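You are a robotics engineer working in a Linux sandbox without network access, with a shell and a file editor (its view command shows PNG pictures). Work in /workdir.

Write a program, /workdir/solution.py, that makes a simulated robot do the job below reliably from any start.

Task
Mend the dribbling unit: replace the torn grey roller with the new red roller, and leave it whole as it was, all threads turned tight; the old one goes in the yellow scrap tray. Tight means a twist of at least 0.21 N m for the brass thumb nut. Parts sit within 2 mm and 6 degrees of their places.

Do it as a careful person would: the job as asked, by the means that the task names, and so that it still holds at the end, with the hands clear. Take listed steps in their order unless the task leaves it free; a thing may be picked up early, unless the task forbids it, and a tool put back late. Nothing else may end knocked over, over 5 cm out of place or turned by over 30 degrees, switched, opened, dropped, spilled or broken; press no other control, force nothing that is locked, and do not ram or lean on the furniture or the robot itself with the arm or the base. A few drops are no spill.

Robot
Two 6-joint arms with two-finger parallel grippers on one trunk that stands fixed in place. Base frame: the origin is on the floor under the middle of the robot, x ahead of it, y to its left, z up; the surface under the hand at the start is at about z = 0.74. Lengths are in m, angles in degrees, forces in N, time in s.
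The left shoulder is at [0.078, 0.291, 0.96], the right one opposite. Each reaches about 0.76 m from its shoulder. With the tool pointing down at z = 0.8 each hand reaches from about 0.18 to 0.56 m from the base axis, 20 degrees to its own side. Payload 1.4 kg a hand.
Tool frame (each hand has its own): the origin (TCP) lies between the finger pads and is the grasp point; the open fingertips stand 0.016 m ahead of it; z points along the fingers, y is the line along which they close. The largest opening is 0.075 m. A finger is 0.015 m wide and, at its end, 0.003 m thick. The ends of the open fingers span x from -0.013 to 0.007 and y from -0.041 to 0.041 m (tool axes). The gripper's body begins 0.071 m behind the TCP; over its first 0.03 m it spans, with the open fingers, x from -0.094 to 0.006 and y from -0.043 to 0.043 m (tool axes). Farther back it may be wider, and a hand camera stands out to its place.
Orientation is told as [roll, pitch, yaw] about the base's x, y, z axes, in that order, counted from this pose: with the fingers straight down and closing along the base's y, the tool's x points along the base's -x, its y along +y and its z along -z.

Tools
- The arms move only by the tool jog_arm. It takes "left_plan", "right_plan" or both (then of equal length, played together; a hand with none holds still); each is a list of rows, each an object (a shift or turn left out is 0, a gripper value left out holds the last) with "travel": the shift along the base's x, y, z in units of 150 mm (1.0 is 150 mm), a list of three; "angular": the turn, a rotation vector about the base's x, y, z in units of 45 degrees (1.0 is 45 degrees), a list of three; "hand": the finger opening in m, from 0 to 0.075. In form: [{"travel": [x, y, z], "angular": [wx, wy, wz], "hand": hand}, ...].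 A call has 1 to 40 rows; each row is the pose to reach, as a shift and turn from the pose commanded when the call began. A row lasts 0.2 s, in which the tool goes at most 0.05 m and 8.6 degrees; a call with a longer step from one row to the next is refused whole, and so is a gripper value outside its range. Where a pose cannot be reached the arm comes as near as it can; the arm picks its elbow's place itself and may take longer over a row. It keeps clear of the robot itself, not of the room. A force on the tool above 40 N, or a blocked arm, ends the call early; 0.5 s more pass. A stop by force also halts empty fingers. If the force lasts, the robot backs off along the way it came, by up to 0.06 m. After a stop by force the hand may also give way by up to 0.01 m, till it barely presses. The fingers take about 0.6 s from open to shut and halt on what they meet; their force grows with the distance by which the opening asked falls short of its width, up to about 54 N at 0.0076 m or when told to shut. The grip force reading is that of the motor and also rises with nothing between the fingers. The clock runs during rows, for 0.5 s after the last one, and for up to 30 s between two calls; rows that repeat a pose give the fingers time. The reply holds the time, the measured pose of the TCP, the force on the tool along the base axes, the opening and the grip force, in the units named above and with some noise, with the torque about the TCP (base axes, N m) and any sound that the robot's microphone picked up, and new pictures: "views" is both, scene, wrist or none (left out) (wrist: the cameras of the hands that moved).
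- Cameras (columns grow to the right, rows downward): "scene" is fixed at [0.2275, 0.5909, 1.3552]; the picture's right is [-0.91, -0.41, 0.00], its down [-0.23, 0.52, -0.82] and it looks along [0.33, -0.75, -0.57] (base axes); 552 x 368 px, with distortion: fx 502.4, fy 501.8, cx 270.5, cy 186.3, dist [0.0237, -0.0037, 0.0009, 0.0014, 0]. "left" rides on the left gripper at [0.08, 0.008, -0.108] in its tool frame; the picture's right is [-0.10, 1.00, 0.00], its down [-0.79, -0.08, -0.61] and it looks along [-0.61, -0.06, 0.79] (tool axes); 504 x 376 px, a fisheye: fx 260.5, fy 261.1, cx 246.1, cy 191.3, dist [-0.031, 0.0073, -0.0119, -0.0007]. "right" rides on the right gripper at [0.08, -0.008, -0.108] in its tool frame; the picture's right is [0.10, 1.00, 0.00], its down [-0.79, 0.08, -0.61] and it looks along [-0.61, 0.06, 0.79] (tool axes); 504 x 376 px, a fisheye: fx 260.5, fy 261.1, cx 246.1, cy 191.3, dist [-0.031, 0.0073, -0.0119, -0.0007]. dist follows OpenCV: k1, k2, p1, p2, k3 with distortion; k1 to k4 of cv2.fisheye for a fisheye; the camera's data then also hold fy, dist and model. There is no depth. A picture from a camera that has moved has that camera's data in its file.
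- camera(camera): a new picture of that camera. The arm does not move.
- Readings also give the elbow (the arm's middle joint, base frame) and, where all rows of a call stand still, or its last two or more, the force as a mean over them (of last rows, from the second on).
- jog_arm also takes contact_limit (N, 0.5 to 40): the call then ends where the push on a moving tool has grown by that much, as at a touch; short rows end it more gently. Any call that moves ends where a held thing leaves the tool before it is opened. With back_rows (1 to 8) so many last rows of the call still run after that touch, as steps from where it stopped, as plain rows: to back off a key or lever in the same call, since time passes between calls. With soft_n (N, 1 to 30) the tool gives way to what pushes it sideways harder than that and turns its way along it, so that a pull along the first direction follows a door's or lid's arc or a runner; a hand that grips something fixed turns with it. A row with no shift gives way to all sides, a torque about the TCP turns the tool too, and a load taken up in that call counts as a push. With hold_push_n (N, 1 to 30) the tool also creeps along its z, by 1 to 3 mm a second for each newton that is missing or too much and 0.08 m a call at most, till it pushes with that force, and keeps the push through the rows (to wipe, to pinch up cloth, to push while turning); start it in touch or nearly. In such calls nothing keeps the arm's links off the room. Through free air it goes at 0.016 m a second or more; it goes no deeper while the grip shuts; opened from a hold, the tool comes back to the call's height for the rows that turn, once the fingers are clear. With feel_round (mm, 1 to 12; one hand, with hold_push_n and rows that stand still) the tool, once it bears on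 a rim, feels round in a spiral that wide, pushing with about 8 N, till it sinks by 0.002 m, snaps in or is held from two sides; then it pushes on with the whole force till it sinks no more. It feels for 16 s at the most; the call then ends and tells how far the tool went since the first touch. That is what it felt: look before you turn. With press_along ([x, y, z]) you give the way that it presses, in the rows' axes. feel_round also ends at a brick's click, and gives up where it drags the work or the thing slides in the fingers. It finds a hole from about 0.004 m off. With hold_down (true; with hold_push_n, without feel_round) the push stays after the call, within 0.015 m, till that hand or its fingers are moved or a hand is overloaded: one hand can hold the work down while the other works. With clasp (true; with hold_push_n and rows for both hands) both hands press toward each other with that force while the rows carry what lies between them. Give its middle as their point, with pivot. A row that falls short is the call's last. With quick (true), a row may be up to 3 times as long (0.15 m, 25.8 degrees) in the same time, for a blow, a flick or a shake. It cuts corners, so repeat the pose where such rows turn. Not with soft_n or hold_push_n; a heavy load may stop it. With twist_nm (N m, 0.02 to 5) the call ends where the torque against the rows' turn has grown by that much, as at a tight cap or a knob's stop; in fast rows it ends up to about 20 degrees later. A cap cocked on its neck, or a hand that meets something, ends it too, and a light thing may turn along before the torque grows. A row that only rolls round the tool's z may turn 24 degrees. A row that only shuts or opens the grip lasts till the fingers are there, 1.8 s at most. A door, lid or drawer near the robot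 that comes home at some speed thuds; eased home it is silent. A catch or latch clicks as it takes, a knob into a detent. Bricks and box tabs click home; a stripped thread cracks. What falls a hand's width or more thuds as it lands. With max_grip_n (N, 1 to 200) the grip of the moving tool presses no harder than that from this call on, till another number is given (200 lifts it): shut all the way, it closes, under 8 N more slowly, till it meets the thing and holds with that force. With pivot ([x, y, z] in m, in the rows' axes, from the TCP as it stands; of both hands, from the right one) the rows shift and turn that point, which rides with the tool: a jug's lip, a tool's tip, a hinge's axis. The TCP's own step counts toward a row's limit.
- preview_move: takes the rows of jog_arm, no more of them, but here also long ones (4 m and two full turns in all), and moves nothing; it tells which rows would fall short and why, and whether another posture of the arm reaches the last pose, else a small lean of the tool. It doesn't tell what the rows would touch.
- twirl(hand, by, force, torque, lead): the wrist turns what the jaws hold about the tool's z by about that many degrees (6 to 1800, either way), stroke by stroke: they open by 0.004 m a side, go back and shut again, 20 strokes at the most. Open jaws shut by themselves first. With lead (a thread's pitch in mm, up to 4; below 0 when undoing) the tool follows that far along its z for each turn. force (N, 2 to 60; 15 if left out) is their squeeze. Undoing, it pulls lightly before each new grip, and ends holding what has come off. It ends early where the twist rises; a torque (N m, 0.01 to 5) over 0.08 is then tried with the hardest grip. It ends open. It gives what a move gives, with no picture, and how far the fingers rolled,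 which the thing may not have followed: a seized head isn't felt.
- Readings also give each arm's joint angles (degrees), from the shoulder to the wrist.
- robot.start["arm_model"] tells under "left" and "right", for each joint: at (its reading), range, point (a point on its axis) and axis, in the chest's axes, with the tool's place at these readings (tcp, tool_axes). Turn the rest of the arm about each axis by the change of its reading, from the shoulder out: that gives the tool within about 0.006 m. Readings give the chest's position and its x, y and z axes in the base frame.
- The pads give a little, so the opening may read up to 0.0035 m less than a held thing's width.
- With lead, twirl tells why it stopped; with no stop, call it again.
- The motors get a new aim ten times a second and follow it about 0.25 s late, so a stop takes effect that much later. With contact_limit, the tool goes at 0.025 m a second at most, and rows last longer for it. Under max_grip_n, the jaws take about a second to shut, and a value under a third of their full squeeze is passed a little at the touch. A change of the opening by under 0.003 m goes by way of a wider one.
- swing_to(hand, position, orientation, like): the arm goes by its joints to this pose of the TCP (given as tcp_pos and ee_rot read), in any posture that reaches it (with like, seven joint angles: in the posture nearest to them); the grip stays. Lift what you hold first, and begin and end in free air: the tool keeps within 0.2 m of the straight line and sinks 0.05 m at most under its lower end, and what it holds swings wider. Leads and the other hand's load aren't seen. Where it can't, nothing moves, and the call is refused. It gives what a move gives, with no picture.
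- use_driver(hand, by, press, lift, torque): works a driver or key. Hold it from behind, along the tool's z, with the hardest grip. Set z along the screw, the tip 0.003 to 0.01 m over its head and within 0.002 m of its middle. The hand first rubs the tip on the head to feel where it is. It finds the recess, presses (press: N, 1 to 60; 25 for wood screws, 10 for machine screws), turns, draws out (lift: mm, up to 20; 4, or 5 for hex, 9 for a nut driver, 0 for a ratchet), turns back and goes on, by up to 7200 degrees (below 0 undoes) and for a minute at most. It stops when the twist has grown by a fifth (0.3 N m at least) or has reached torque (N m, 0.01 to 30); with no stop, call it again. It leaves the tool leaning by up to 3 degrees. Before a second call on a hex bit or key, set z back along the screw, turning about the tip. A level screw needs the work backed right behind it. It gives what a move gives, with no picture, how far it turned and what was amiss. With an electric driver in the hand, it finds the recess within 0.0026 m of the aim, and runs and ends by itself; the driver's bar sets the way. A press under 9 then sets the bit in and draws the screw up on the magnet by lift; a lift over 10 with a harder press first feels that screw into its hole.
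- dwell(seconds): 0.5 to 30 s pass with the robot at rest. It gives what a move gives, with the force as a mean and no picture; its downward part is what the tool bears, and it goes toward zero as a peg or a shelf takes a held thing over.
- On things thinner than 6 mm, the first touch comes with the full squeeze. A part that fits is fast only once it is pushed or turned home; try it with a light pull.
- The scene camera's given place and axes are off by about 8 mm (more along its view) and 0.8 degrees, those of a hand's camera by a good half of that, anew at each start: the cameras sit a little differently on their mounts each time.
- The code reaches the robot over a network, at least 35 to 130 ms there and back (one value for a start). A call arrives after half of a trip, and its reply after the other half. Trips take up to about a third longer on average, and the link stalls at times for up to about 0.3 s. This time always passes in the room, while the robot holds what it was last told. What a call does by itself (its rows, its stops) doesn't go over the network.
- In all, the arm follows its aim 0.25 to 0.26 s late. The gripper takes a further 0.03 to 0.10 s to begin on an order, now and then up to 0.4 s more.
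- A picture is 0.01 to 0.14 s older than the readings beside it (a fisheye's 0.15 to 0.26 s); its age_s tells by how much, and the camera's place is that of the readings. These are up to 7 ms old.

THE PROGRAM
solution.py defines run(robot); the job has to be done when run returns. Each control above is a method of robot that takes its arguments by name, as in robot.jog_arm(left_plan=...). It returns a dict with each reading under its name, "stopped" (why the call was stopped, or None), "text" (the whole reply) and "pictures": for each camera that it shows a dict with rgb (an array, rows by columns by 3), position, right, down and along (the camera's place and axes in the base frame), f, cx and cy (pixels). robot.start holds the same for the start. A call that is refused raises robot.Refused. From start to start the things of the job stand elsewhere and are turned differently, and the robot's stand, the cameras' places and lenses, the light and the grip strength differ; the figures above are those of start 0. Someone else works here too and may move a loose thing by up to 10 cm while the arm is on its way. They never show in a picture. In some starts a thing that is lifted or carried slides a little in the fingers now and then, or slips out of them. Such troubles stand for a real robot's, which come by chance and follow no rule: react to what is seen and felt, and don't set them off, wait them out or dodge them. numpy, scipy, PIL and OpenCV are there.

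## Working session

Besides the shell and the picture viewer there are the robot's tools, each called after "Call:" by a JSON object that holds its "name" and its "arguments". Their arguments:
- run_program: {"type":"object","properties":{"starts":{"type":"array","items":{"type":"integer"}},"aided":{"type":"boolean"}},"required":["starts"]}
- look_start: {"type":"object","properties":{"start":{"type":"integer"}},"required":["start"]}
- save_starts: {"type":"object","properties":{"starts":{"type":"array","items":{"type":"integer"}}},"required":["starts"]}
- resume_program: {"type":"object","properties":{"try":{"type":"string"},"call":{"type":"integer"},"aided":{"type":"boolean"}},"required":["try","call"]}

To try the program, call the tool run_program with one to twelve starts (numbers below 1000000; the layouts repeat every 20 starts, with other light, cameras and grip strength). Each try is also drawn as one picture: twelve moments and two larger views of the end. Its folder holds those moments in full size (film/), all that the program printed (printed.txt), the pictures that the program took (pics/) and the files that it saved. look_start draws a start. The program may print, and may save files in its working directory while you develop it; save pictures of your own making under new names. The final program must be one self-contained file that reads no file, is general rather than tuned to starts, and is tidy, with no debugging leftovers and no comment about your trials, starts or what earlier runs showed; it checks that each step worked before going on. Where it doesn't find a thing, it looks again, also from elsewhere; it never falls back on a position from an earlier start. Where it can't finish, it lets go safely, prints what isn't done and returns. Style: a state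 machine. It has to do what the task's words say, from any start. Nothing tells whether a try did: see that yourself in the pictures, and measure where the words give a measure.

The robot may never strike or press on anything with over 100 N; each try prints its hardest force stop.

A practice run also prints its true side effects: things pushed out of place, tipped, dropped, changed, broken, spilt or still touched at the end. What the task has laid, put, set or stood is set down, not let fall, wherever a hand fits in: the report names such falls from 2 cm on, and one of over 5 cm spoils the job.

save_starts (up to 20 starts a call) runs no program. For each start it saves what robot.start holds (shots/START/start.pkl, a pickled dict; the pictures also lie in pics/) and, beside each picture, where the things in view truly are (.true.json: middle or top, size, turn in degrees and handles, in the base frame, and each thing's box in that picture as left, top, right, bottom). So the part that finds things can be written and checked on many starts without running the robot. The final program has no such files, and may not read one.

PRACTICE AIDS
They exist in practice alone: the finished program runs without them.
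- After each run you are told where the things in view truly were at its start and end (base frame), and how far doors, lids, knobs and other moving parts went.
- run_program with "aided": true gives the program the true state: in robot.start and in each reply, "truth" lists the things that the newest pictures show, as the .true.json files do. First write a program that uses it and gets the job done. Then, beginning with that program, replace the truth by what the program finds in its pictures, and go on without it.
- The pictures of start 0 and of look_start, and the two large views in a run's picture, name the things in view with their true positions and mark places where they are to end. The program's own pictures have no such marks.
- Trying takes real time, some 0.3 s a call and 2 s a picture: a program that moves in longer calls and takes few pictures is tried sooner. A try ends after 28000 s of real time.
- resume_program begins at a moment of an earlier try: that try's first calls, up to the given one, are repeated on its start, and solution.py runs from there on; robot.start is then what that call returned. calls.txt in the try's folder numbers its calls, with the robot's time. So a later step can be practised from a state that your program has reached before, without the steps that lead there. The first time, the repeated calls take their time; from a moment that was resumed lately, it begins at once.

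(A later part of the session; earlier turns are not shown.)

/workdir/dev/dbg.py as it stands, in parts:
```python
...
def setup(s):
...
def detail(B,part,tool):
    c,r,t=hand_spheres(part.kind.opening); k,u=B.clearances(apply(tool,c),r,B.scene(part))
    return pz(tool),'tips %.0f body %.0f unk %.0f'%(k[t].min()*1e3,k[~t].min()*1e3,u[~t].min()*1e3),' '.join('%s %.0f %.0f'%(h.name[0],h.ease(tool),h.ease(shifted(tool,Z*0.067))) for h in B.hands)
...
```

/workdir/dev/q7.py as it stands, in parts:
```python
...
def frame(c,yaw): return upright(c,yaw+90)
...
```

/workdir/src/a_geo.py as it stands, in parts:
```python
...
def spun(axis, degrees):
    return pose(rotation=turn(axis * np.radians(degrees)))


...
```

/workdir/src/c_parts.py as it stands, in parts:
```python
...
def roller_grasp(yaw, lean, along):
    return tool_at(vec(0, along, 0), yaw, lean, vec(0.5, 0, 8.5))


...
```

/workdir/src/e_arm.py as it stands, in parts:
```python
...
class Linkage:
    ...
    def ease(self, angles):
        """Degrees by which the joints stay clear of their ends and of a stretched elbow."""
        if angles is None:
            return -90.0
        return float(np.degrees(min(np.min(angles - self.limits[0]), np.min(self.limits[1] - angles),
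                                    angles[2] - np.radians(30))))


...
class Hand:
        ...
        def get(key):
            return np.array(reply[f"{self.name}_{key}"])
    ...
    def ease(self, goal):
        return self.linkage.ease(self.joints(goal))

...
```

```bash
cd /workdir/dev && cat > dbg2.py <<'E'
exec(open('dbg.py').read().split("if __name__=='__main__':\n  B")[0])
for s in (5,18,11):
  B=setup(s); print(s); res=[]
  for yaw,lean,along,tilt,skew in itertools.product((-90,90),(14,25,35),(-20,20),(-30,-17,0,17,30),(-35,-20,0,20,35)):
    if tilt and skew and 0: continue
    tool=B.new.frame@spun(Y,tilt)@roller_grasp(yaw+skew,lean,along)
    if max(h.ease(tool) for h in B.hands)>4: res.append((abs(skew),abs(tilt),(yaw,lean,along,tilt,skew),detail(B,B.new,tool)))
  seen={}
  for r in sorted(res):
    seen[r[:2]]=seen.get(r[:2],0)+1
    if seen[r[:2]]<=3: print(r[2],*r[3])
E
python3 dbg2.py
```

```text
5
(-90, 14, 20, -17, 0) (579 52 761 y-87 l22) tips -3 body 9 unk 34 l 22 16 r -90 -90
(-90, 25, -20, -17, 0) (582 14 761 y-87 l30) tips -3 body 9 unk 31 l 25 19 r -90 -90
(-90, 25, 20, -17, 0) (579 54 761 y-87 l30) tips -3 body 11 unk 31 l 35 31 r -90 -90
(-90, 14, -20, -30, 0) (580 12 760 y-87 l33) tips -7 body 8 unk 24 l 35 32 r -90 -90
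(-90, 14, 20, -30, 0) (578 52 760 y-87 l33) tips -7 body 5 unk 24 l 46 43 r -90 -90
(-90, 25, -20, -30, 0) (580 14 760 y-87 l38) tips -7 body -0 unk 21 l 47 44 r -90 -90
(-90, 35, -20, 0, 20) (582 15 760 y-67 l35) tips 4 body -6 unk 39 l 16 8 r -90 -90
(-90, 35, 20, 0, 20) (580 55 760 y-67 l35) tips 4 body 3 unk 39 l 26 21 r -90 -90
(-90, 14, -20, -17, 20) (581 12 761 y-66 l25) tips -3 body 8 unk 34 l 8 -4 r -90 -90
(-90, 14, 20, -17, -20) (580 52 761 y-108 l18) tips -2 body 7 unk 25 l 19 11 r -90 -90
(-90, 14, 20, -17, 20) (579 52 761 y-66 l25) tips -3 body 5 unk 34 l 25 19 r -90 -90
(-90, 14, -20, -30, -20) (580 12 761 y-110 l28) tips -6 body 5 unk 28 l 33 29 r -90 -90
(-90, 14, -20, -30, 20) (579 12 760 y-64 l37) tips -7 body 12 unk 23 l 37 34 r 19 19
(-90, 14, 20, -30, -20) (578 52 761 y-110 l28) tips -6 body -0 unk 28 l 37 37 r -90 -90
(-90, 25, 20, 0, 35) (580 53 761 y-52 l25) tips 4 body -3 unk 43 l 11 -1 r -90 -90
(-90, 35, -20, 0, 35) (581 15 760 y-52 l35) tips 4 body -2 unk 39 l 26 21 r -90 -90
(-90, 35, 20, 0, 35) (579 54 760 y-52 l35) tips 4 body -6 unk 39 l 36 31 r -90 -90
(-90, 14, -20, -17, 35) (581 12 761 y-51 l27) tips -2 body 22 unk 34 l 10 0 r -90 -90
(-90, 14, 20, -17, -35) (580 52 761 y-123 l14) tips -1 body 5 unk 39 l 15 6 r -90 -90
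(-90, 14, 20, -17, 35) (579 52 761 y-51 l27) tips -2 body -1 unk 34 l 27 21 r -90 -90
(-90, 14, -20, -30, -35) (581 12 761 y-126 l25) tips -4 body 10 unk 30 l 26 26 r -90 -90
(-90, 14, -20, -30, 35) (579 12 760 y-48 l40) tips -6 body 12 unk 23 l 38 35 r 29 25
(-90, 14, 20, -30, -35) (578 52 761 y-126 l25) tips -4 body -0 unk 30 l 23 23 r -90 -90
18
(-90, 35, 20, 0, 0) (601 131 760 y-78 l35) tips 4 body 32 unk 39 l 12 2 r -90 -90
(-90, 14, -20, -17, 0) (607 88 761 y-78 l22) tips -3 body 26 unk 34 l 12 2 r -90 -90
(-90, 14, 20, -17, 0) (599 128 761 y-78 l22) tips -3 body 26 unk 34 l 28 22 r -90 -90
(-90, 25, -20, -17, 0) (607 90 761 y-78 l30) tips -3 body 22 unk 31 l 30 25 r -90 -90
(-90, 14, -20, -30, 0) (606 88 760 y-78 l33) tips -7 body 12 unk 24 l 39 36 r -90 -90
(-90, 14, 20, -30, 0) (597 127 760 y-78 l33) tips -7 body 13 unk 24 l 50 47 r -90 -90
(-90, 25, -20, -30, 0) (606 90 760 y-78 l38) tips -7 body 12 unk 21 l 50 48 r -90 -90
(-90, 25, 20, 0, 20) (600 129 761 y-58 l25) tips 4 body 27 unk 43 l 11 0 r -90 -90
(-90, 35, -20, 0, 20) (608 91 760 y-58 l35) tips 4 body 29 unk 39 l 23 17 r -90 -90
(-90, 35, 20, 0, 20) (599 130 760 y-58 l35) tips 4 body 30 unk 39 l 33 28 r -90 -90
(-90, 14, -20, -17, -20) (608 88 761 y-99 l18) tips -2 body 28 unk 36 l 7 -7 r -90 -90
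(-90, 14, -20, -17, 20) (607 88 761 y-57 l25) tips -3 body 25 unk 34 l 16 7 r -90 -90
(-90, 14, 20, -17, -20) (600 128 761 y-99 l18) tips -2 body 24 unk 36 l 25 18 r -90 -90
(-90, 14, -20, -30, -20) (606 88 761 y-101 l28) tips -6 body 15 unk 28 l 37 33 r -90 -90
(-90, 14, -20, -30, 20) (605 88 760 y-55 l37) tips -7 body 18 unk 23 l 41 38 r -90 -90
(-90, 14, 20, -30, -20) (598 127 761 y-101 l28) tips -6 body 7 unk 28 l 39 39 r -90 -90
(-90, 25, 20, 0, 35) (600 129 761 y-43 l25) tips 4 body 27 unk 42 l 19 11 r -90 -90
(-90, 35, -20, 0, 35) (607 90 760 y-43 l35) tips 4 body 28 unk 39 l 32 27 r -90 -90
(-90, 35, 20, 0, 35) (599 130 760 y-43 l35) tips 4 body 20 unk 17 l 41 37 r -90 -90
(-90, 14, -20, -17, 35) (607 88 761 y-42 l27) tips -2 body 28 unk 34 l 17 10 r -90 -90
(-90, 14, 20, -17, -35) (600 127 761 y-114 l14) tips -1 body 13 unk 39 l 22 15 r -90 -90
(-90, 14, 20, -17, 35) (598 127 761 y-42 l27) tips -2 body 20 unk 34 l 32 26 r -90 -90
(-90, 14, -20, -30, -35) (607 88 761 y-117 l25) tips -4 body 20 unk 30 l 28 28 r -90 -90
(-90, 14, -20, -30, 35) (605 88 760 y-39 l40) tips -6 body 23 unk 23 l 42 39 r -90 -90
(-90, 14, 20, -30, -35) (598 127 761 y-117 l25) tips -4 body 1 unk 30 l 24 24 r -90 -90
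11
(-90, 25, 20, 0, 0) (583 159 761 y-86 l25) tips 4 body 22 unk 43 l 7 -10 r -90 -90
(-90, 35, -20, 0, 0) (586 121 760 y-86 l35) tips 4 body 19 unk 39 l 11 0 r -90 -90
(-90, 35, 20, 0, 0) (583 160 760 y-86 l35) tips 4 body 26 unk 39 l 17 8 r -90 -90
(-90, 14, -20, -17, 0) (584 117 761 y-86 l22) tips -3 body 15 unk 34 l 36 30 r -90 -90
(-90, 14, 20, -17, 0) (581 157 761 y-86 l22) tips -3 body 10 unk 34 l 43 38 r -90 -90
(-90, 25, -20, -17, 0) (584 119 761 y-86 l30) tips -3 body 9 unk 31 l 44 40 r -90 -90
(-90, 14, -20, -30, 0) (582 117 760 y-86 l33) tips -7 body 8 unk 24 l 52 52 r -90 -90
(-90, 14, 20, -30, 0) (579 157 760 y-86 l33) tips -7 body 4 unk 24 l 48 48 r -90 -90
(-90, 25, -20, -30, 0) (582 119 760 y-86 l38) tips -7 body 2 unk 21 l 49 49 r -90 -90
(-90, 25, -20, 0, 20) (585 119 761 y-66 l25) tips 4 body 22 unk 43 l 16 7 r -90 -90
(-90, 25, 20, 0, 20) (582 159 761 y-66 l25) tips 4 body 16 unk 43 l 24 17 r -90 -90
(-90, 35, -20, 0, 20) (585 120 760 y-66 l35) tips 4 body 16 unk 39 l 34 29 r -90 -90
(-90, 14, -20, -17, -20) (584 117 761 y-107 l18) tips -2 body 18 unk 36 l 33 27 r -90 -90
(-90, 14, -20, -17, 20) (583 117 761 y-65 l25) tips -3 body 21 unk 34 l 38 33 r -90 -90
(-90, 14, 20, -17, -20) (582 157 761 y-107 l18) tips -2 body 8 unk 36 l 29 29 r -90 -90
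(-90, 14, -20, -30, -20) (583 117 761 y-109 l28) tips -6 body 5 unk 28 l 32 32 r -90 -90
(-90, 14, -20, -30, 20) (582 117 760 y-63 l37) tips -7 body 15 unk 23 l 58 55 r -90 -90
(-90, 14, 20, -30, -20) (580 157 761 y-109 l28) tips -6 body 2 unk 28 l 28 28 r -90 -90
(-90, 25, -20, 0, 35) (584 118 761 y-51 l25) tips 4 body 28 unk 43 l 24 17 r -90 -90
(-90, 25, 20, 0, 35) (582 158 761 y-51 l25) tips 4 body 15 unk 43 l 31 25 r -90 -90
(-90, 35, -20, 0, 35) (584 120 760 y-51 l35) tips 4 body 22 unk 39 l 43 39 r -90 -90
(-90, 14, -20, -17, -35) (585 117 761 y-122 l14) tips -1 body 22 unk 39 l 18 18 r -90 -90
(-90, 14, -20, -17, 35) (583 117 761 y-50 l27) tips -2 body 22 unk 34 l 39 34 r -90 -90
(-90, 14, 20, -17, -35) (582 157 761 y-122 l14) tips -1 body 6 unk 39 l 14 14 r -90 -90
(-90, 14, -20, -30, -35) (583 117 761 y-125 l25) tips -4 body 12 unk 30 l 18 18 r -90 -90
(-90, 14, -20, -30, 35) (581 117 760 y-47 l40) tips -6 body 16 unk 23 l 59 56 r -90 -90
(-90, 14, 20, -30, -35) (580 157 761 y-125 l25) tips -4 body -2 unk 30 l 14 14 r -90 -90
```

```bash
cd /workdir && ls -la . src dev && wc -l src/*.py && cat dev/mk.sh && cat src/a_geo.py src/b_model.py src/c_parts.py
```

```text
.:
total 120
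drwxr-xr-x 11 agent agent  4096 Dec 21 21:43 .
drwxr-xr-x 22 root  root   4096 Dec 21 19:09 ..
drwxr-xr-x  2 agent agent  4096 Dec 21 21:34 ckpt
drwxr-xr-x  2 agent agent  4096 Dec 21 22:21 dev
drwxr-xr-x  2 agent agent  4096 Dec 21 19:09 pics
drwxr-xr-x 46 agent agent  4096 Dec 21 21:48 runs
drwxr-xr-x 22 agent agent  4096 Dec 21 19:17 shots
-rw-r--r--  1 agent agent 76507 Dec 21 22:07 solution.py
drwxr-xr-x  2 agent agent  4096 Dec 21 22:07 src
drwxr-xr-x  2 agent agent  4096 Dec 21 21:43 src_old1
drwxr-xr-x  3 agent agent  4096 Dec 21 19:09 start0
drwxr-xr-x  2 agent agent  4096 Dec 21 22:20 v

dev:
total 244
drwxr-xr-x  2 agent agent 4096 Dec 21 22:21 .
drwxr-xr-x 11 agent agent 4096 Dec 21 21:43 ..
-rw-r--r--  1 agent agent  633 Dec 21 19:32 an2.py
-rw-r--r--  1 agent agent 1702 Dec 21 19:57 an4.py
-rw-r--r--  1 agent agent 1870 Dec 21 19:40 ba.py
-rw-r--r--  1 agent agent 3188 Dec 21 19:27 ba0.py
-rw-r--r--  1 agent agent 1860 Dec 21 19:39 ba1.py
-rw-r--r--  1 agent agent  717 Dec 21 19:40 ba2.py
-rw-r--r--  1 agent agent 1870 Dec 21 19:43 ba3.py
-rw-r--r--  1 agent agent 1780 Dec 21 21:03 ba4.py
-rw-r--r--  1 agent agent 2442 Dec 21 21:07 ba5.py
-rw-r--r--  1 agent agent 1453 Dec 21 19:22 base.py
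-rw-r--r--  1 agent agent  759 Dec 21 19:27 cam.py
-rw-r--r--  1 agent agent  678 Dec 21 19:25 crop.py
-rw-r--r--  1 agent agent 1417 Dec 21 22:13 dbg.py
-rw-r--r--  1 agent agent  583 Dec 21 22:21 dbg2.py
-rw-r--r--  1 agent agent 2426 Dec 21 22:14 dry.py
-rw-r--r--  1 agent agent 1648 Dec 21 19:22 kin.py
-rw-r--r--  1 agent agent 2046 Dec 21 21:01 lib.py
-rwxr-xr-x  1 agent agent  179 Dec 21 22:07 mk.sh
-rw-r--r--  1 agent agent  742 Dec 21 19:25 mont.py
-rw-r--r--  1 agent agent  806 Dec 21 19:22 p1.py
-rw-r--r--  1 agent agent 4231 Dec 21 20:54 p10.py
-rw-r--r--  1 agent agent 2104 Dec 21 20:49 p11.py
-rw-r--r--  1 agent agent 3178 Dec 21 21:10 p12.py
-rw-r--r--  1 agent agent 1169 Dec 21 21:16 p13.py
-rw-r--r--  1 agent agent 2078 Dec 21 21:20 p14.py
-rw-r--r--  1 agent agent 1847 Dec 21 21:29 p15.py
-rw-r--r--  1 agent agent 1353 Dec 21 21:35 p16.py
-rw-r--r--  1 agent agent  630 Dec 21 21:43 p17.py
-rw-r--r--  1 agent agent 1206 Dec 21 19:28 p2.py
-rw-r--r--  1 agent agent 2017 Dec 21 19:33 p3.py
-rw-r--r--  1 agent agent 1298 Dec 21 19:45 p4.py
-rw-r--r--  1 agent agent 1214 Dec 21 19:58 p5.py
-rw-r--r--  1 agent agent 1619 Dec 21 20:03 p6.py
-rw-r--r--  1 agent agent 1254 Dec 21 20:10 p7.py
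-rw-r--r--  1 agent agent 2309 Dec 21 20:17 p8.py
-rw-r--r--  1 agent agent  977 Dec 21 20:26 p9.py
-rw-r--r--  1 agent agent 1282 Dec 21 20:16 q1.py
-rw-r--r--  1 agent agent  991 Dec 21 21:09 q10.py
-rw-r--r--  1 agent agent  675 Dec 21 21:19 q11.py
-rw-r--r--  1 agent agent  344 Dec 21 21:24 q12.py
-rw-r--r--  1 agent agent 1906 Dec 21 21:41 q13.py
-rw-r--r--  1 agent agent  369 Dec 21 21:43 q14.py
-rw-r--r--  1 agent agent  680 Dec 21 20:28 q2.py
-rw-r--r--  1 agent agent  402 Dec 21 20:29 q3.py
-rw-r--r--  1 agent agent  668 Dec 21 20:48 q4.py
-rw-r--r--  1 agent agent  458 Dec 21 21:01 q5.py
-rw-r--r--  1 agent agent  210 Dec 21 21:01 q6.py
-rw-r--r--  1 agent agent  924 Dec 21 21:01 q7.py
-rw-r--r--  1 agent agent  354 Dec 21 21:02 q8.py
-rw-r--r--  1 agent agent  252 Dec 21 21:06 q9.py
-rw-r--r--  1 agent agent  864 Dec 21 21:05 rigD.pkl
-rw-r--r--  1 agent agent 1309 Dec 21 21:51 s1.py
-rw-r--r--  1 agent agent 1381 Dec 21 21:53 s2.py
-rw-r--r--  1 agent agent  354 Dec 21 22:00 s3.py
-rw-r--r--  1 agent agent 1086 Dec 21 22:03 s4.py
-rw-r--r--  1 agent agent 2518 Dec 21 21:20 t2.py
-rw-r--r--  1 agent agent  852 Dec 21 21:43 tlib.py
-rw-r--r--  1 agent agent 4066 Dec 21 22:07 trace.py

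src:
total 96
drwxr-xr-x  2 agent agent  4096 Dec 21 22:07 .
drwxr-xr-x 11 agent agent  4096 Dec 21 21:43 ..
-rw-r--r--  1 agent agent  2786 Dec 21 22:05 a_geo.py
-rw-r--r--  1 agent agent  6619 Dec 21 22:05 b_model.py
-rw-r--r--  1 agent agent  5950 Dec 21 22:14 c_parts.py
-rw-r--r--  1 agent agent 11080 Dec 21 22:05 d_vis.py
-rw-r--r--  1 agent agent 11640 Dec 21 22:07 e_arm.py
-rw-r--r--  1 agent agent  5427 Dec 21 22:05 f_find.py
-rw-r--r--  1 agent agent  8674 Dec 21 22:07 g_bench.py
-rw-r--r--  1 agent agent 10860 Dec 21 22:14 h_carry.py
-rw-r--r--  1 agent agent  9798 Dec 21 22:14 i_job.py
  100 src/a_geo.py
  144 src/b_model.py
  109 src/c_parts.py
  204 src/d_vis.py
  240 src/e_arm.py
   95 src/f_find.py
  171 src/g_bench.py
  204 src/h_carry.py
  235 src/i_job.py
 1502 total
#!/bin/bash
cd /workdir; cat src/[a-z]_*.py > solution.py
for f in "$@"; do cat dev/$f >> solution.py; done
python3 -c "import ast;ast.parse(open('/workdir/solution.py').read())"
"""Mend the dribbling unit: swap the torn grey roller for the new red one.

The wrist cameras fit edge models of the unit and its parts to every picture, which gives the
hand's true place whatever the joint readings say. A state machine takes the unit apart, swaps
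the roller, puts the unit together again and checks each step by sight or by touch.
"""
import itertools
from collections import Counter, namedtuple
from enum import Enum

import cv2
import numpy as np
from scipy import ndimage
from scipy.spatial import ConvexHull
from scipy.spatial.transform import Rotation

MM = 0.001
TABLE_Z = 0.74
X, Y, Z = np.eye(3)
FINGERS_DOWN = np.diag([-1.0, 1.0, -1.0])


# ---------------------------------------------------------------------------------- geometry

def vec(*millimetres):
    return np.array(millimetres, float) * MM


def norm(v):
    return float(np.linalg.norm(v))


def unit_vector(v):
    return v / (np.linalg.norm(v, axis=-1, keepdims=True) + 1e-12)


def wrap(degrees):
    return (degrees + 180) % 360 - 180


def turn(rotvec):
    return cv2.Rodrigues(np.array(rotvec, float))[0]


def rotvec_of(matrix):
    return cv2.Rodrigues(np.array(matrix))[0][:, 0]


def pose(position=(0, 0, 0), rotation=np.eye(3)):
    result = np.eye(4)
    result[:3, :3], result[:3, 3] = rotation, position
    return result


def inverse(frame):
    return pose(-frame[:3, :3].T @ frame[:3, 3], frame[:3, :3].T)


def apply(frame, points):
    return points @ frame[:3, :3].T + frame[:3, 3]


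def upright(position, yaw=0.0):
    return pose(position, turn(Z * np.radians(yaw)))


def yaw_of(frame):
    return float(np.degrees(np.arctan2(-frame[0, 1], frame[1, 1])))


def shifted(frame, shift):
    return pose(frame[:3, 3] + shift, frame[:3, :3])


def nudged(frame, twist, about=None):
    """The frame turned by twist[3:] about a point (its origin by default), then shifted."""
    about = frame[:3, 3] if about is None else about
    rotation = turn(twist[3:])
    return pose(about + twist[:3] + rotation @ (frame[:3, 3] - about), rotation @ frame[:3, :3])


def difference(goal, frame):
    """The twist by which nudged() takes the frame to the goal."""
    return np.r_[goal[:3, 3] - frame[:3, 3], rotvec_of(goal[:3, :3] @ frame[:3, :3].T)]


def gap(first, second):
    """One length for how far two poses lie apart; a radian counts as 0.1 m."""
    return norm(difference(first, second) * [1, 1, 1, 0.1, 0.1, 0.1])


def spun(axis, degrees):
    return pose(rotation=turn(axis * np.radians(degrees)))


def tool_at(point, yaw, lean, pinch=np.zeros(3)):
    """The tool with the given point of it at a place, leaning forward from fingers down."""
    axes = turn(Z * np.radians(yaw)) @ turn(-Y * np.radians(lean)) @ FINGERS_DOWN
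    return pose(point - axes @ pinch, axes)


# ------------------------------------------------------------------------------ shape models

NOTHING, STEEL, DARK, GREY, BLUE, BRASS, RED, WHITE, HOLE, FINGER = range(10)
EDGE_STEP = 1.5 * MM


class Solid:
    """A convex body bounded by planes and, if it is a cylinder, by its round wall."""

    def __init__(self, planes, colour, ridges=(), axis=None, centre=None, radius=None, span=None):
        self.planes, self.colour, self.ridges = np.array(planes, float), colour, ridges
        self.axis, self.centre, self.radius, self.span = axis, centre, radius, span

    def radial(self, vectors):
        return vectors - (vectors @ self.axis)[..., None] * self.axis

    def distance(self, points):
        """How far the points lie outside the body, at the least."""
        outside = (points @ self.planes[:, :3].T + self.planes[:, 3]).max(axis=1)
        if self.axis is None:
            return outside
        return np.maximum(outside, np.linalg.norm(self.radial(points - self.centre), axis=1) - self.radius)

    def hit(self, eye, rays):
        """How far each ray goes before it enters the body; infinite if it misses."""
        slope = rays @ self.planes[:, :3].T
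        reach = -(self.planes[:, :3] @ eye + self.planes[:, 3]) / np.where(slope == 0, 1e-12, slope)
        enter = np.where(slope < 0, reach, -np.inf).max(axis=1)
        leave = np.where(slope >= 0, reach, np.inf).min(axis=1)
        if self.axis is not None:
            start, across = self.radial(eye - self.centre), self.radial(rays)
            a, b = (across ** 2).sum(axis=1) + 1e-12, across @ start
            square = b * b - a * (start @ start - self.radius ** 2)
            root = np.sqrt(np.maximum(square, 0))
            enter = np.where(square > 0, np.maximum(enter, (-b - root) / a), np.inf)
            leave = np.minimum(leave, (-b + root) / a)
        return np.where((enter < leave) & (enter > 0), enter, np.inf)

    def edges(self):
        """Points on the edges, with the outward normals of the two faces that meet there."""
        if self.axis is not None:
            first = np.roll(self.axis, 1)
            angles = np.linspace(0, 2 * np.pi, max(12, int(6.3 * self.radius / EDGE_STEP)), False)
            out = np.outer(np.cos(angles), first) + np.outer(np.sin(angles), np.cross(self.axis, first))
            for end, sign in zip(self.span, (-1, 1)):
                yield (self.centre + end * self.axis + self.radius * out, out,
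                       np.tile(sign * self.axis, (len(out), 1)))
        for start, end, first, second in self.ridges:
            points = points_along(start, end)
            yield points, np.tile(first, (len(points), 1)), np.tile(second, (len(points), 1))

    def outline(self, eye):
        """The two lines along which a cylinder's wall turns out of sight."""
        toward = self.radial(eye - self.centre)
        cosine = min(self.radius / norm(toward), 1.0)
        toward = unit_vector(toward)
        for sign in (-1, 1):
            out = cosine * toward + sign * np.sqrt(1 - cosine ** 2) * np.cross(self.axis, toward)
            yield points_along(*(self.centre + self.radius * out + end * self.axis for end in self.span))


def points_along(start, end):
    count = max(1, int(norm(end - start) / EDGE_STEP - 0.37))
    return start + np.outer((np.arange(count) + 1) / (count + 1), end - start)


def hull(colour, corners):
    corners = np.array(corners, float) * MM
    skin, faces = ConvexHull(corners), {}
    for triangle, plane in zip(skin.simplices, skin.equations):
        for pair in itertools.combinations(sorted(triangle), 2):
            faces.setdefault(pair, []).append(plane[:3])
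    ridges = [(corners[i], corners[j], first, second)
              for (i, j), (first, second) in sorted(faces.items()) if first @ second < 0.9]
    return Solid(np.unique(skin.equations.round(9), axis=0), colour, ridges)


def box(colour, xs, ys, zs):
    return hull(colour, list(itertools.product(xs, ys, zs)))


def cylinder(colour, axis, centre, radius, span):
    span = np.sort(span) * MM
    planes = [np.r_[-axis, span[0]], np.r_[axis, -span[1]]]
    return Solid(planes, colour, (), axis, vec(*centre), radius * MM, span)


class Shape:
    """A rigid thing made of solids; the blinds only hide what lies behind them."""

    def __init__(self, solids, blinds=()):
        self.solids, self.bodies = list(solids), list(solids) + list(blinds)
        points, tangents = [np.zeros((0, 3))], [np.zeros((0, 3))]
        for solid in self.solids:
            for spots, first, second in solid.edges():
                corner, left, right = (self.colour_at(spots + 0.3 * MM * way)
                                       for way in (first + second, first - second, second - first))
                flush = (corner == NOTHING) & ((left == solid.colour) | (right == solid.colour))
                buried = (left != NOTHING) & (right != NOTHING)
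                crease = (corner == solid.colour) & ~buried
                keep = ~(flush | buried | crease)
                points.append(spots[keep])
                tangents.append(unit_vector(np.cross(first, second))[keep])
        self.points, self.tangents = np.vstack(points), np.vstack(tangents)

    def colour_at(self, points):
        colours = np.full(len(points), NOTHING)
        for solid in self.solids:
            colours[solid.distance(points) <= 0] = solid.colour
        return colours

    def distance(self, points):
        return np.min([solid.distance(points) for solid in self.bodies], axis=0)

    def edge_points(self, eye):
        points, tangents = [self.points], [self.tangents]
        for solid in self.solids:
            if solid.axis is not None:
                for line in solid.outline(eye):
                    points.append(line)
                    tangents.append(np.tile(solid.axis, (len(line), 1)))
        return np.vstack(points), np.vstack(tangents)


def cast(scene, rays):
    """Distance and colour of what each ray from the camera meets first."""
    depth, colours = np.full(len(rays), np.inf), np.full(len(rays), NOTHING)
    for shape, frame in scene:
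        eye, local = inverse(frame)[:3, 3], rays @ frame[:3, :3]
        for solid in shape.bodies:
            reach = solid.hit(eye, local)
            nearer = reach < depth
            depth[nearer], colours[nearer] = reach[nearer], solid.colour
    return depth, colours



def placed(pieces, frame):
    return [(shape, frame @ seat) for shape, seat in pieces]


def distance_to(scene, points):
    return np.min([shape.distance(apply(inverse(frame), points)) for shape, frame in scene], axis=0)


# ------------------------------------------------------------------------------------- parts

# The unit's frame lies on the table under the middle of its plate: y runs along the roller away
# from the gear, x from the roller toward the studs. Sizes in the shapes are in millimetres.
SIDES = (-1, 1)
ROLLER_SEAT, BRIDGE_SEAT = pose(vec(-14, 0, 38)), pose(vec(17, 0, 46))
NUT_SEATS = {side: pose(vec(17, 52 * side, 56)) for side in SIDES}


def cheek(side):
    across = (47 * side, 59 * side)
    return [box(STEEL, (-30, -22.6), across, (7, 45.7)), box(STEEL, (-5.4, 30), across, (7, 45.7)),
            box(STEEL, (-26, 0), across, (7, 29.5)), box(STEEL, (-26, 0), (56 * side, 59 * side), (20, 45.7)),
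            cylinder(WHITE, Z, (17, 52 * side, 0), 2.9, (44, 70.8))]


def roller(colour):
    return Shape([cylinder(colour, Y, (0, 0, 0), 12.7, (-34.3, 34.3)), cylinder(WHITE, Y, (0, 0, 0), 13, (-44, -37.7)),
                  cylinder(WHITE, Y, (0, 0, 0), 1.8, (-50, 50))]
                 + [cylinder(STEEL, Y, (0, 0, 0), 7.7, (48.8 * side, 54.2 * side)) for side in SIDES])


def tray_walls(side):
    corners = [(flare, wall, end, z) for flare, z in ((0, 0), (4, 35)) for wall in (0, 3) for end in SIDES]
    return [hull(BRASS, [(side * (56 + flare - wall), end * (81 + flare), z) for flare, wall, end, z in corners]),
            hull(BRASS, [(end * (56 + flare), side * (81 + flare - wall), z) for flare, wall, end, z in corners])]


RIG = Shape(
    [box(DARK, (-48, 48), (-85, 85), (0, 7)), box(BRASS, (-1, 12), (-35, -22), (6, 32.5))] + cheek(-1) + cheek(1)
    + [cylinder(WHITE, Z, (41 * end, 78 * side, 0), 1.9, (6, 7.8)) for end in SIDES for side in SIDES],
    [cylinder(STEEL, Y, (5, 0, 24), 8, (-46, 6)), box(DARK, (-20, -8), (39, 47), (7, 28))])
BRIDGE = Shape(
    [box(BLUE, (-12, 12), (-60, 60), (0, 9.7)), box(BLUE, (-7.5, 7.5), (-25.5, 25.5), (9, 21.4))]
    + [box(BLUE, (-43.8, -11), (46.2 * side, 60 * side), (0, 9.7)) for side in SIDES]
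    + [cylinder(HOLE, Z, (0, 52 * side, 0), 3.3, (5, 10.05)) for side in SIDES])
NUT = Shape([cylinder(BRASS, Z, (0, 0, 0), 13.75, (5.5, 14.2)), cylinder(BRASS, Z, (0, 0, 0), 6.5, (0, 6)),
             cylinder(HOLE, Z, (0, 0, 0), 2.9, (10, 14.55))])
OLD_ROLLER, NEW_ROLLER = roller(GREY), roller(RED)
TRAY = Shape([box(BRASS, (-56, 56), (-81, 81), (0, 4))] + [wall for side in SIDES for wall in tray_walls(side)])
WHOLE_UNIT = ([(RIG, np.eye(4)), (BRIDGE, BRIDGE_SEAT), (OLD_ROLLER, ROLLER_SEAT)]
              + [(NUT, seat) for seat in NUT_SEATS.values()])

FINGER_TIP = [(6.3, 0, 16), (6.3, 2.9, 16), (-3.7, 0, 16), (-3.7, 2.9, 16)]
FINGER_NECK = [(6, 0, 3.4), (6, 5.4, 3.4), (-15, 0, 3.4), (-15, 2.9, 3.4)]
FINGER_BULGE = [(7, 0, -58), (7, 22, -58), (-55, 0, -58), (-40, 22, -58)]
FINGER_ROOT = [(7, 0, -70), (7, 38, -58), (-62, 0, -70), (-40, 35, -60)]


def fingers(opening):
    def pair(corners):
        return [hull(FINGER, [(x, side * (y + opening / MM / 2), z) for x, y, z in corners]) for side in SIDES]
    return Shape(pair(FINGER_TIP + FINGER_NECK),
                 pair(FINGER_NECK + FINGER_ROOT) + [box(FINGER, (-90, 12), (-70, 70), (-100, -58))])


def hand_spheres(opening):
    """Centres and radii of balls that stand for the hand, and which of them are the fingertips."""
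    tip, neck, bulge = np.array(FINGER_TIP), np.array(FINGER_NECK), np.array(FINGER_BULGE)
    finger = np.vstack([tip, (tip + neck) / 2] + [neck + share * (bulge - neck) for share in (0, 0.15, 0.3, 0.5, 0.75, 1)])
    finger[:, 1] += opening / MM / 2
    body = list(itertools.product((-94, -60, -25, 6), (-43, -15, 15, 43), (-71, -101)))
    centres = np.vstack([finger, finger * [1, -1, 1], body, [(-90, -30, -180), (-90, 30, -180), (89, 0, -120)]])
    return centres * MM, np.r_[np.zeros(len(centres) - 1), 24] * MM, centres[:, 2] > -20


def nut_grasp(yaw, lean=30):
    return tool_at(vec(0, 0, 9.5), yaw, lean, vec(0.5, 0, 11))


def bridge_grasp(yaw, lean):
    return tool_at(vec(0, 0, 18.5), yaw, lean, vec(0.5, 0, 11))


def roller_grasp(yaw, lean, along):
    return tool_at(vec(0, along, 0), yaw, lean, vec(0.5, 0, 8.5))


# How a thing looks from above (length and top of its coloured patch), the height of its frame when
# it lies on the table, its width between the pads, the opening to come at it with, its grasps with
# their drawbacks, the turns that leave it the same, and the heights at which to look while seating it.
Kind = namedtuple("Kind", "shape colour length top rest width opening grasps turns hovers", defaults=[None] * 5)
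ROLLER_GRASPS = [(roller_grasp(yaw, lean, along), cost) for yaw in (-90, 90) for lean, along, cost in
                 ((25, 16, 0), (33, 16, 1), (14, 16, 2), (2, 16, 4), (-15, 16, 6), (25, -16, 1), (35, -22, 3))]
ROLLER_TURNS = [spun(Y, degrees) for degrees in (0, -17, 17)]
NUT_KIND = Kind(NUT, BRASS, 30 * MM, 11 * MM, 0, 27.5 * MM, 45 * MM,
                [(nut_grasp(0, lean), cost) for lean, cost in ((30, 0), (15, 4))],
                [spun(Z, degrees) for degrees in range(0, 360, 30)], vec(29, 20, 13))
BRIDGE_KIND = Kind(BRIDGE, BLUE, 120 * MM, 10 * MM, 0, 51 * MM, 70 * MM,
                   [(bridge_grasp(yaw, lean), cost) for yaw in (0, 180) for lean, cost in ((30, 0), (18, 3), (0, 6))],
                   [np.eye(4)], vec(45, 36, 29))
OLD_KIND, NEW_KIND = (Kind(shape, colour, 72 * MM, 15 * MM, 13 * MM, 25.4 * MM, 44 * MM,
                           ROLLER_GRASPS, ROLLER_TURNS, vec(45, 30, 20))
                      for shape, colour in ((OLD_ROLLER, GREY), (NEW_ROLLER, RED)))
TRAY_KIND = Kind(TRAY, BRASS, 180 * MM, 20 * MM, 0)


class Part:
    """A loose thing: where it is (None while it is lost), and whether that is its seat in the unit."""

    def __init__(self, name, kind, seat=None):
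        self.name, self.kind, self.seat = name, kind, seat
        self.frame, self.seated, self.tight = None, False, False

    @property
    def scene(self):
        return [(self.kind.shape, self.frame)]
```

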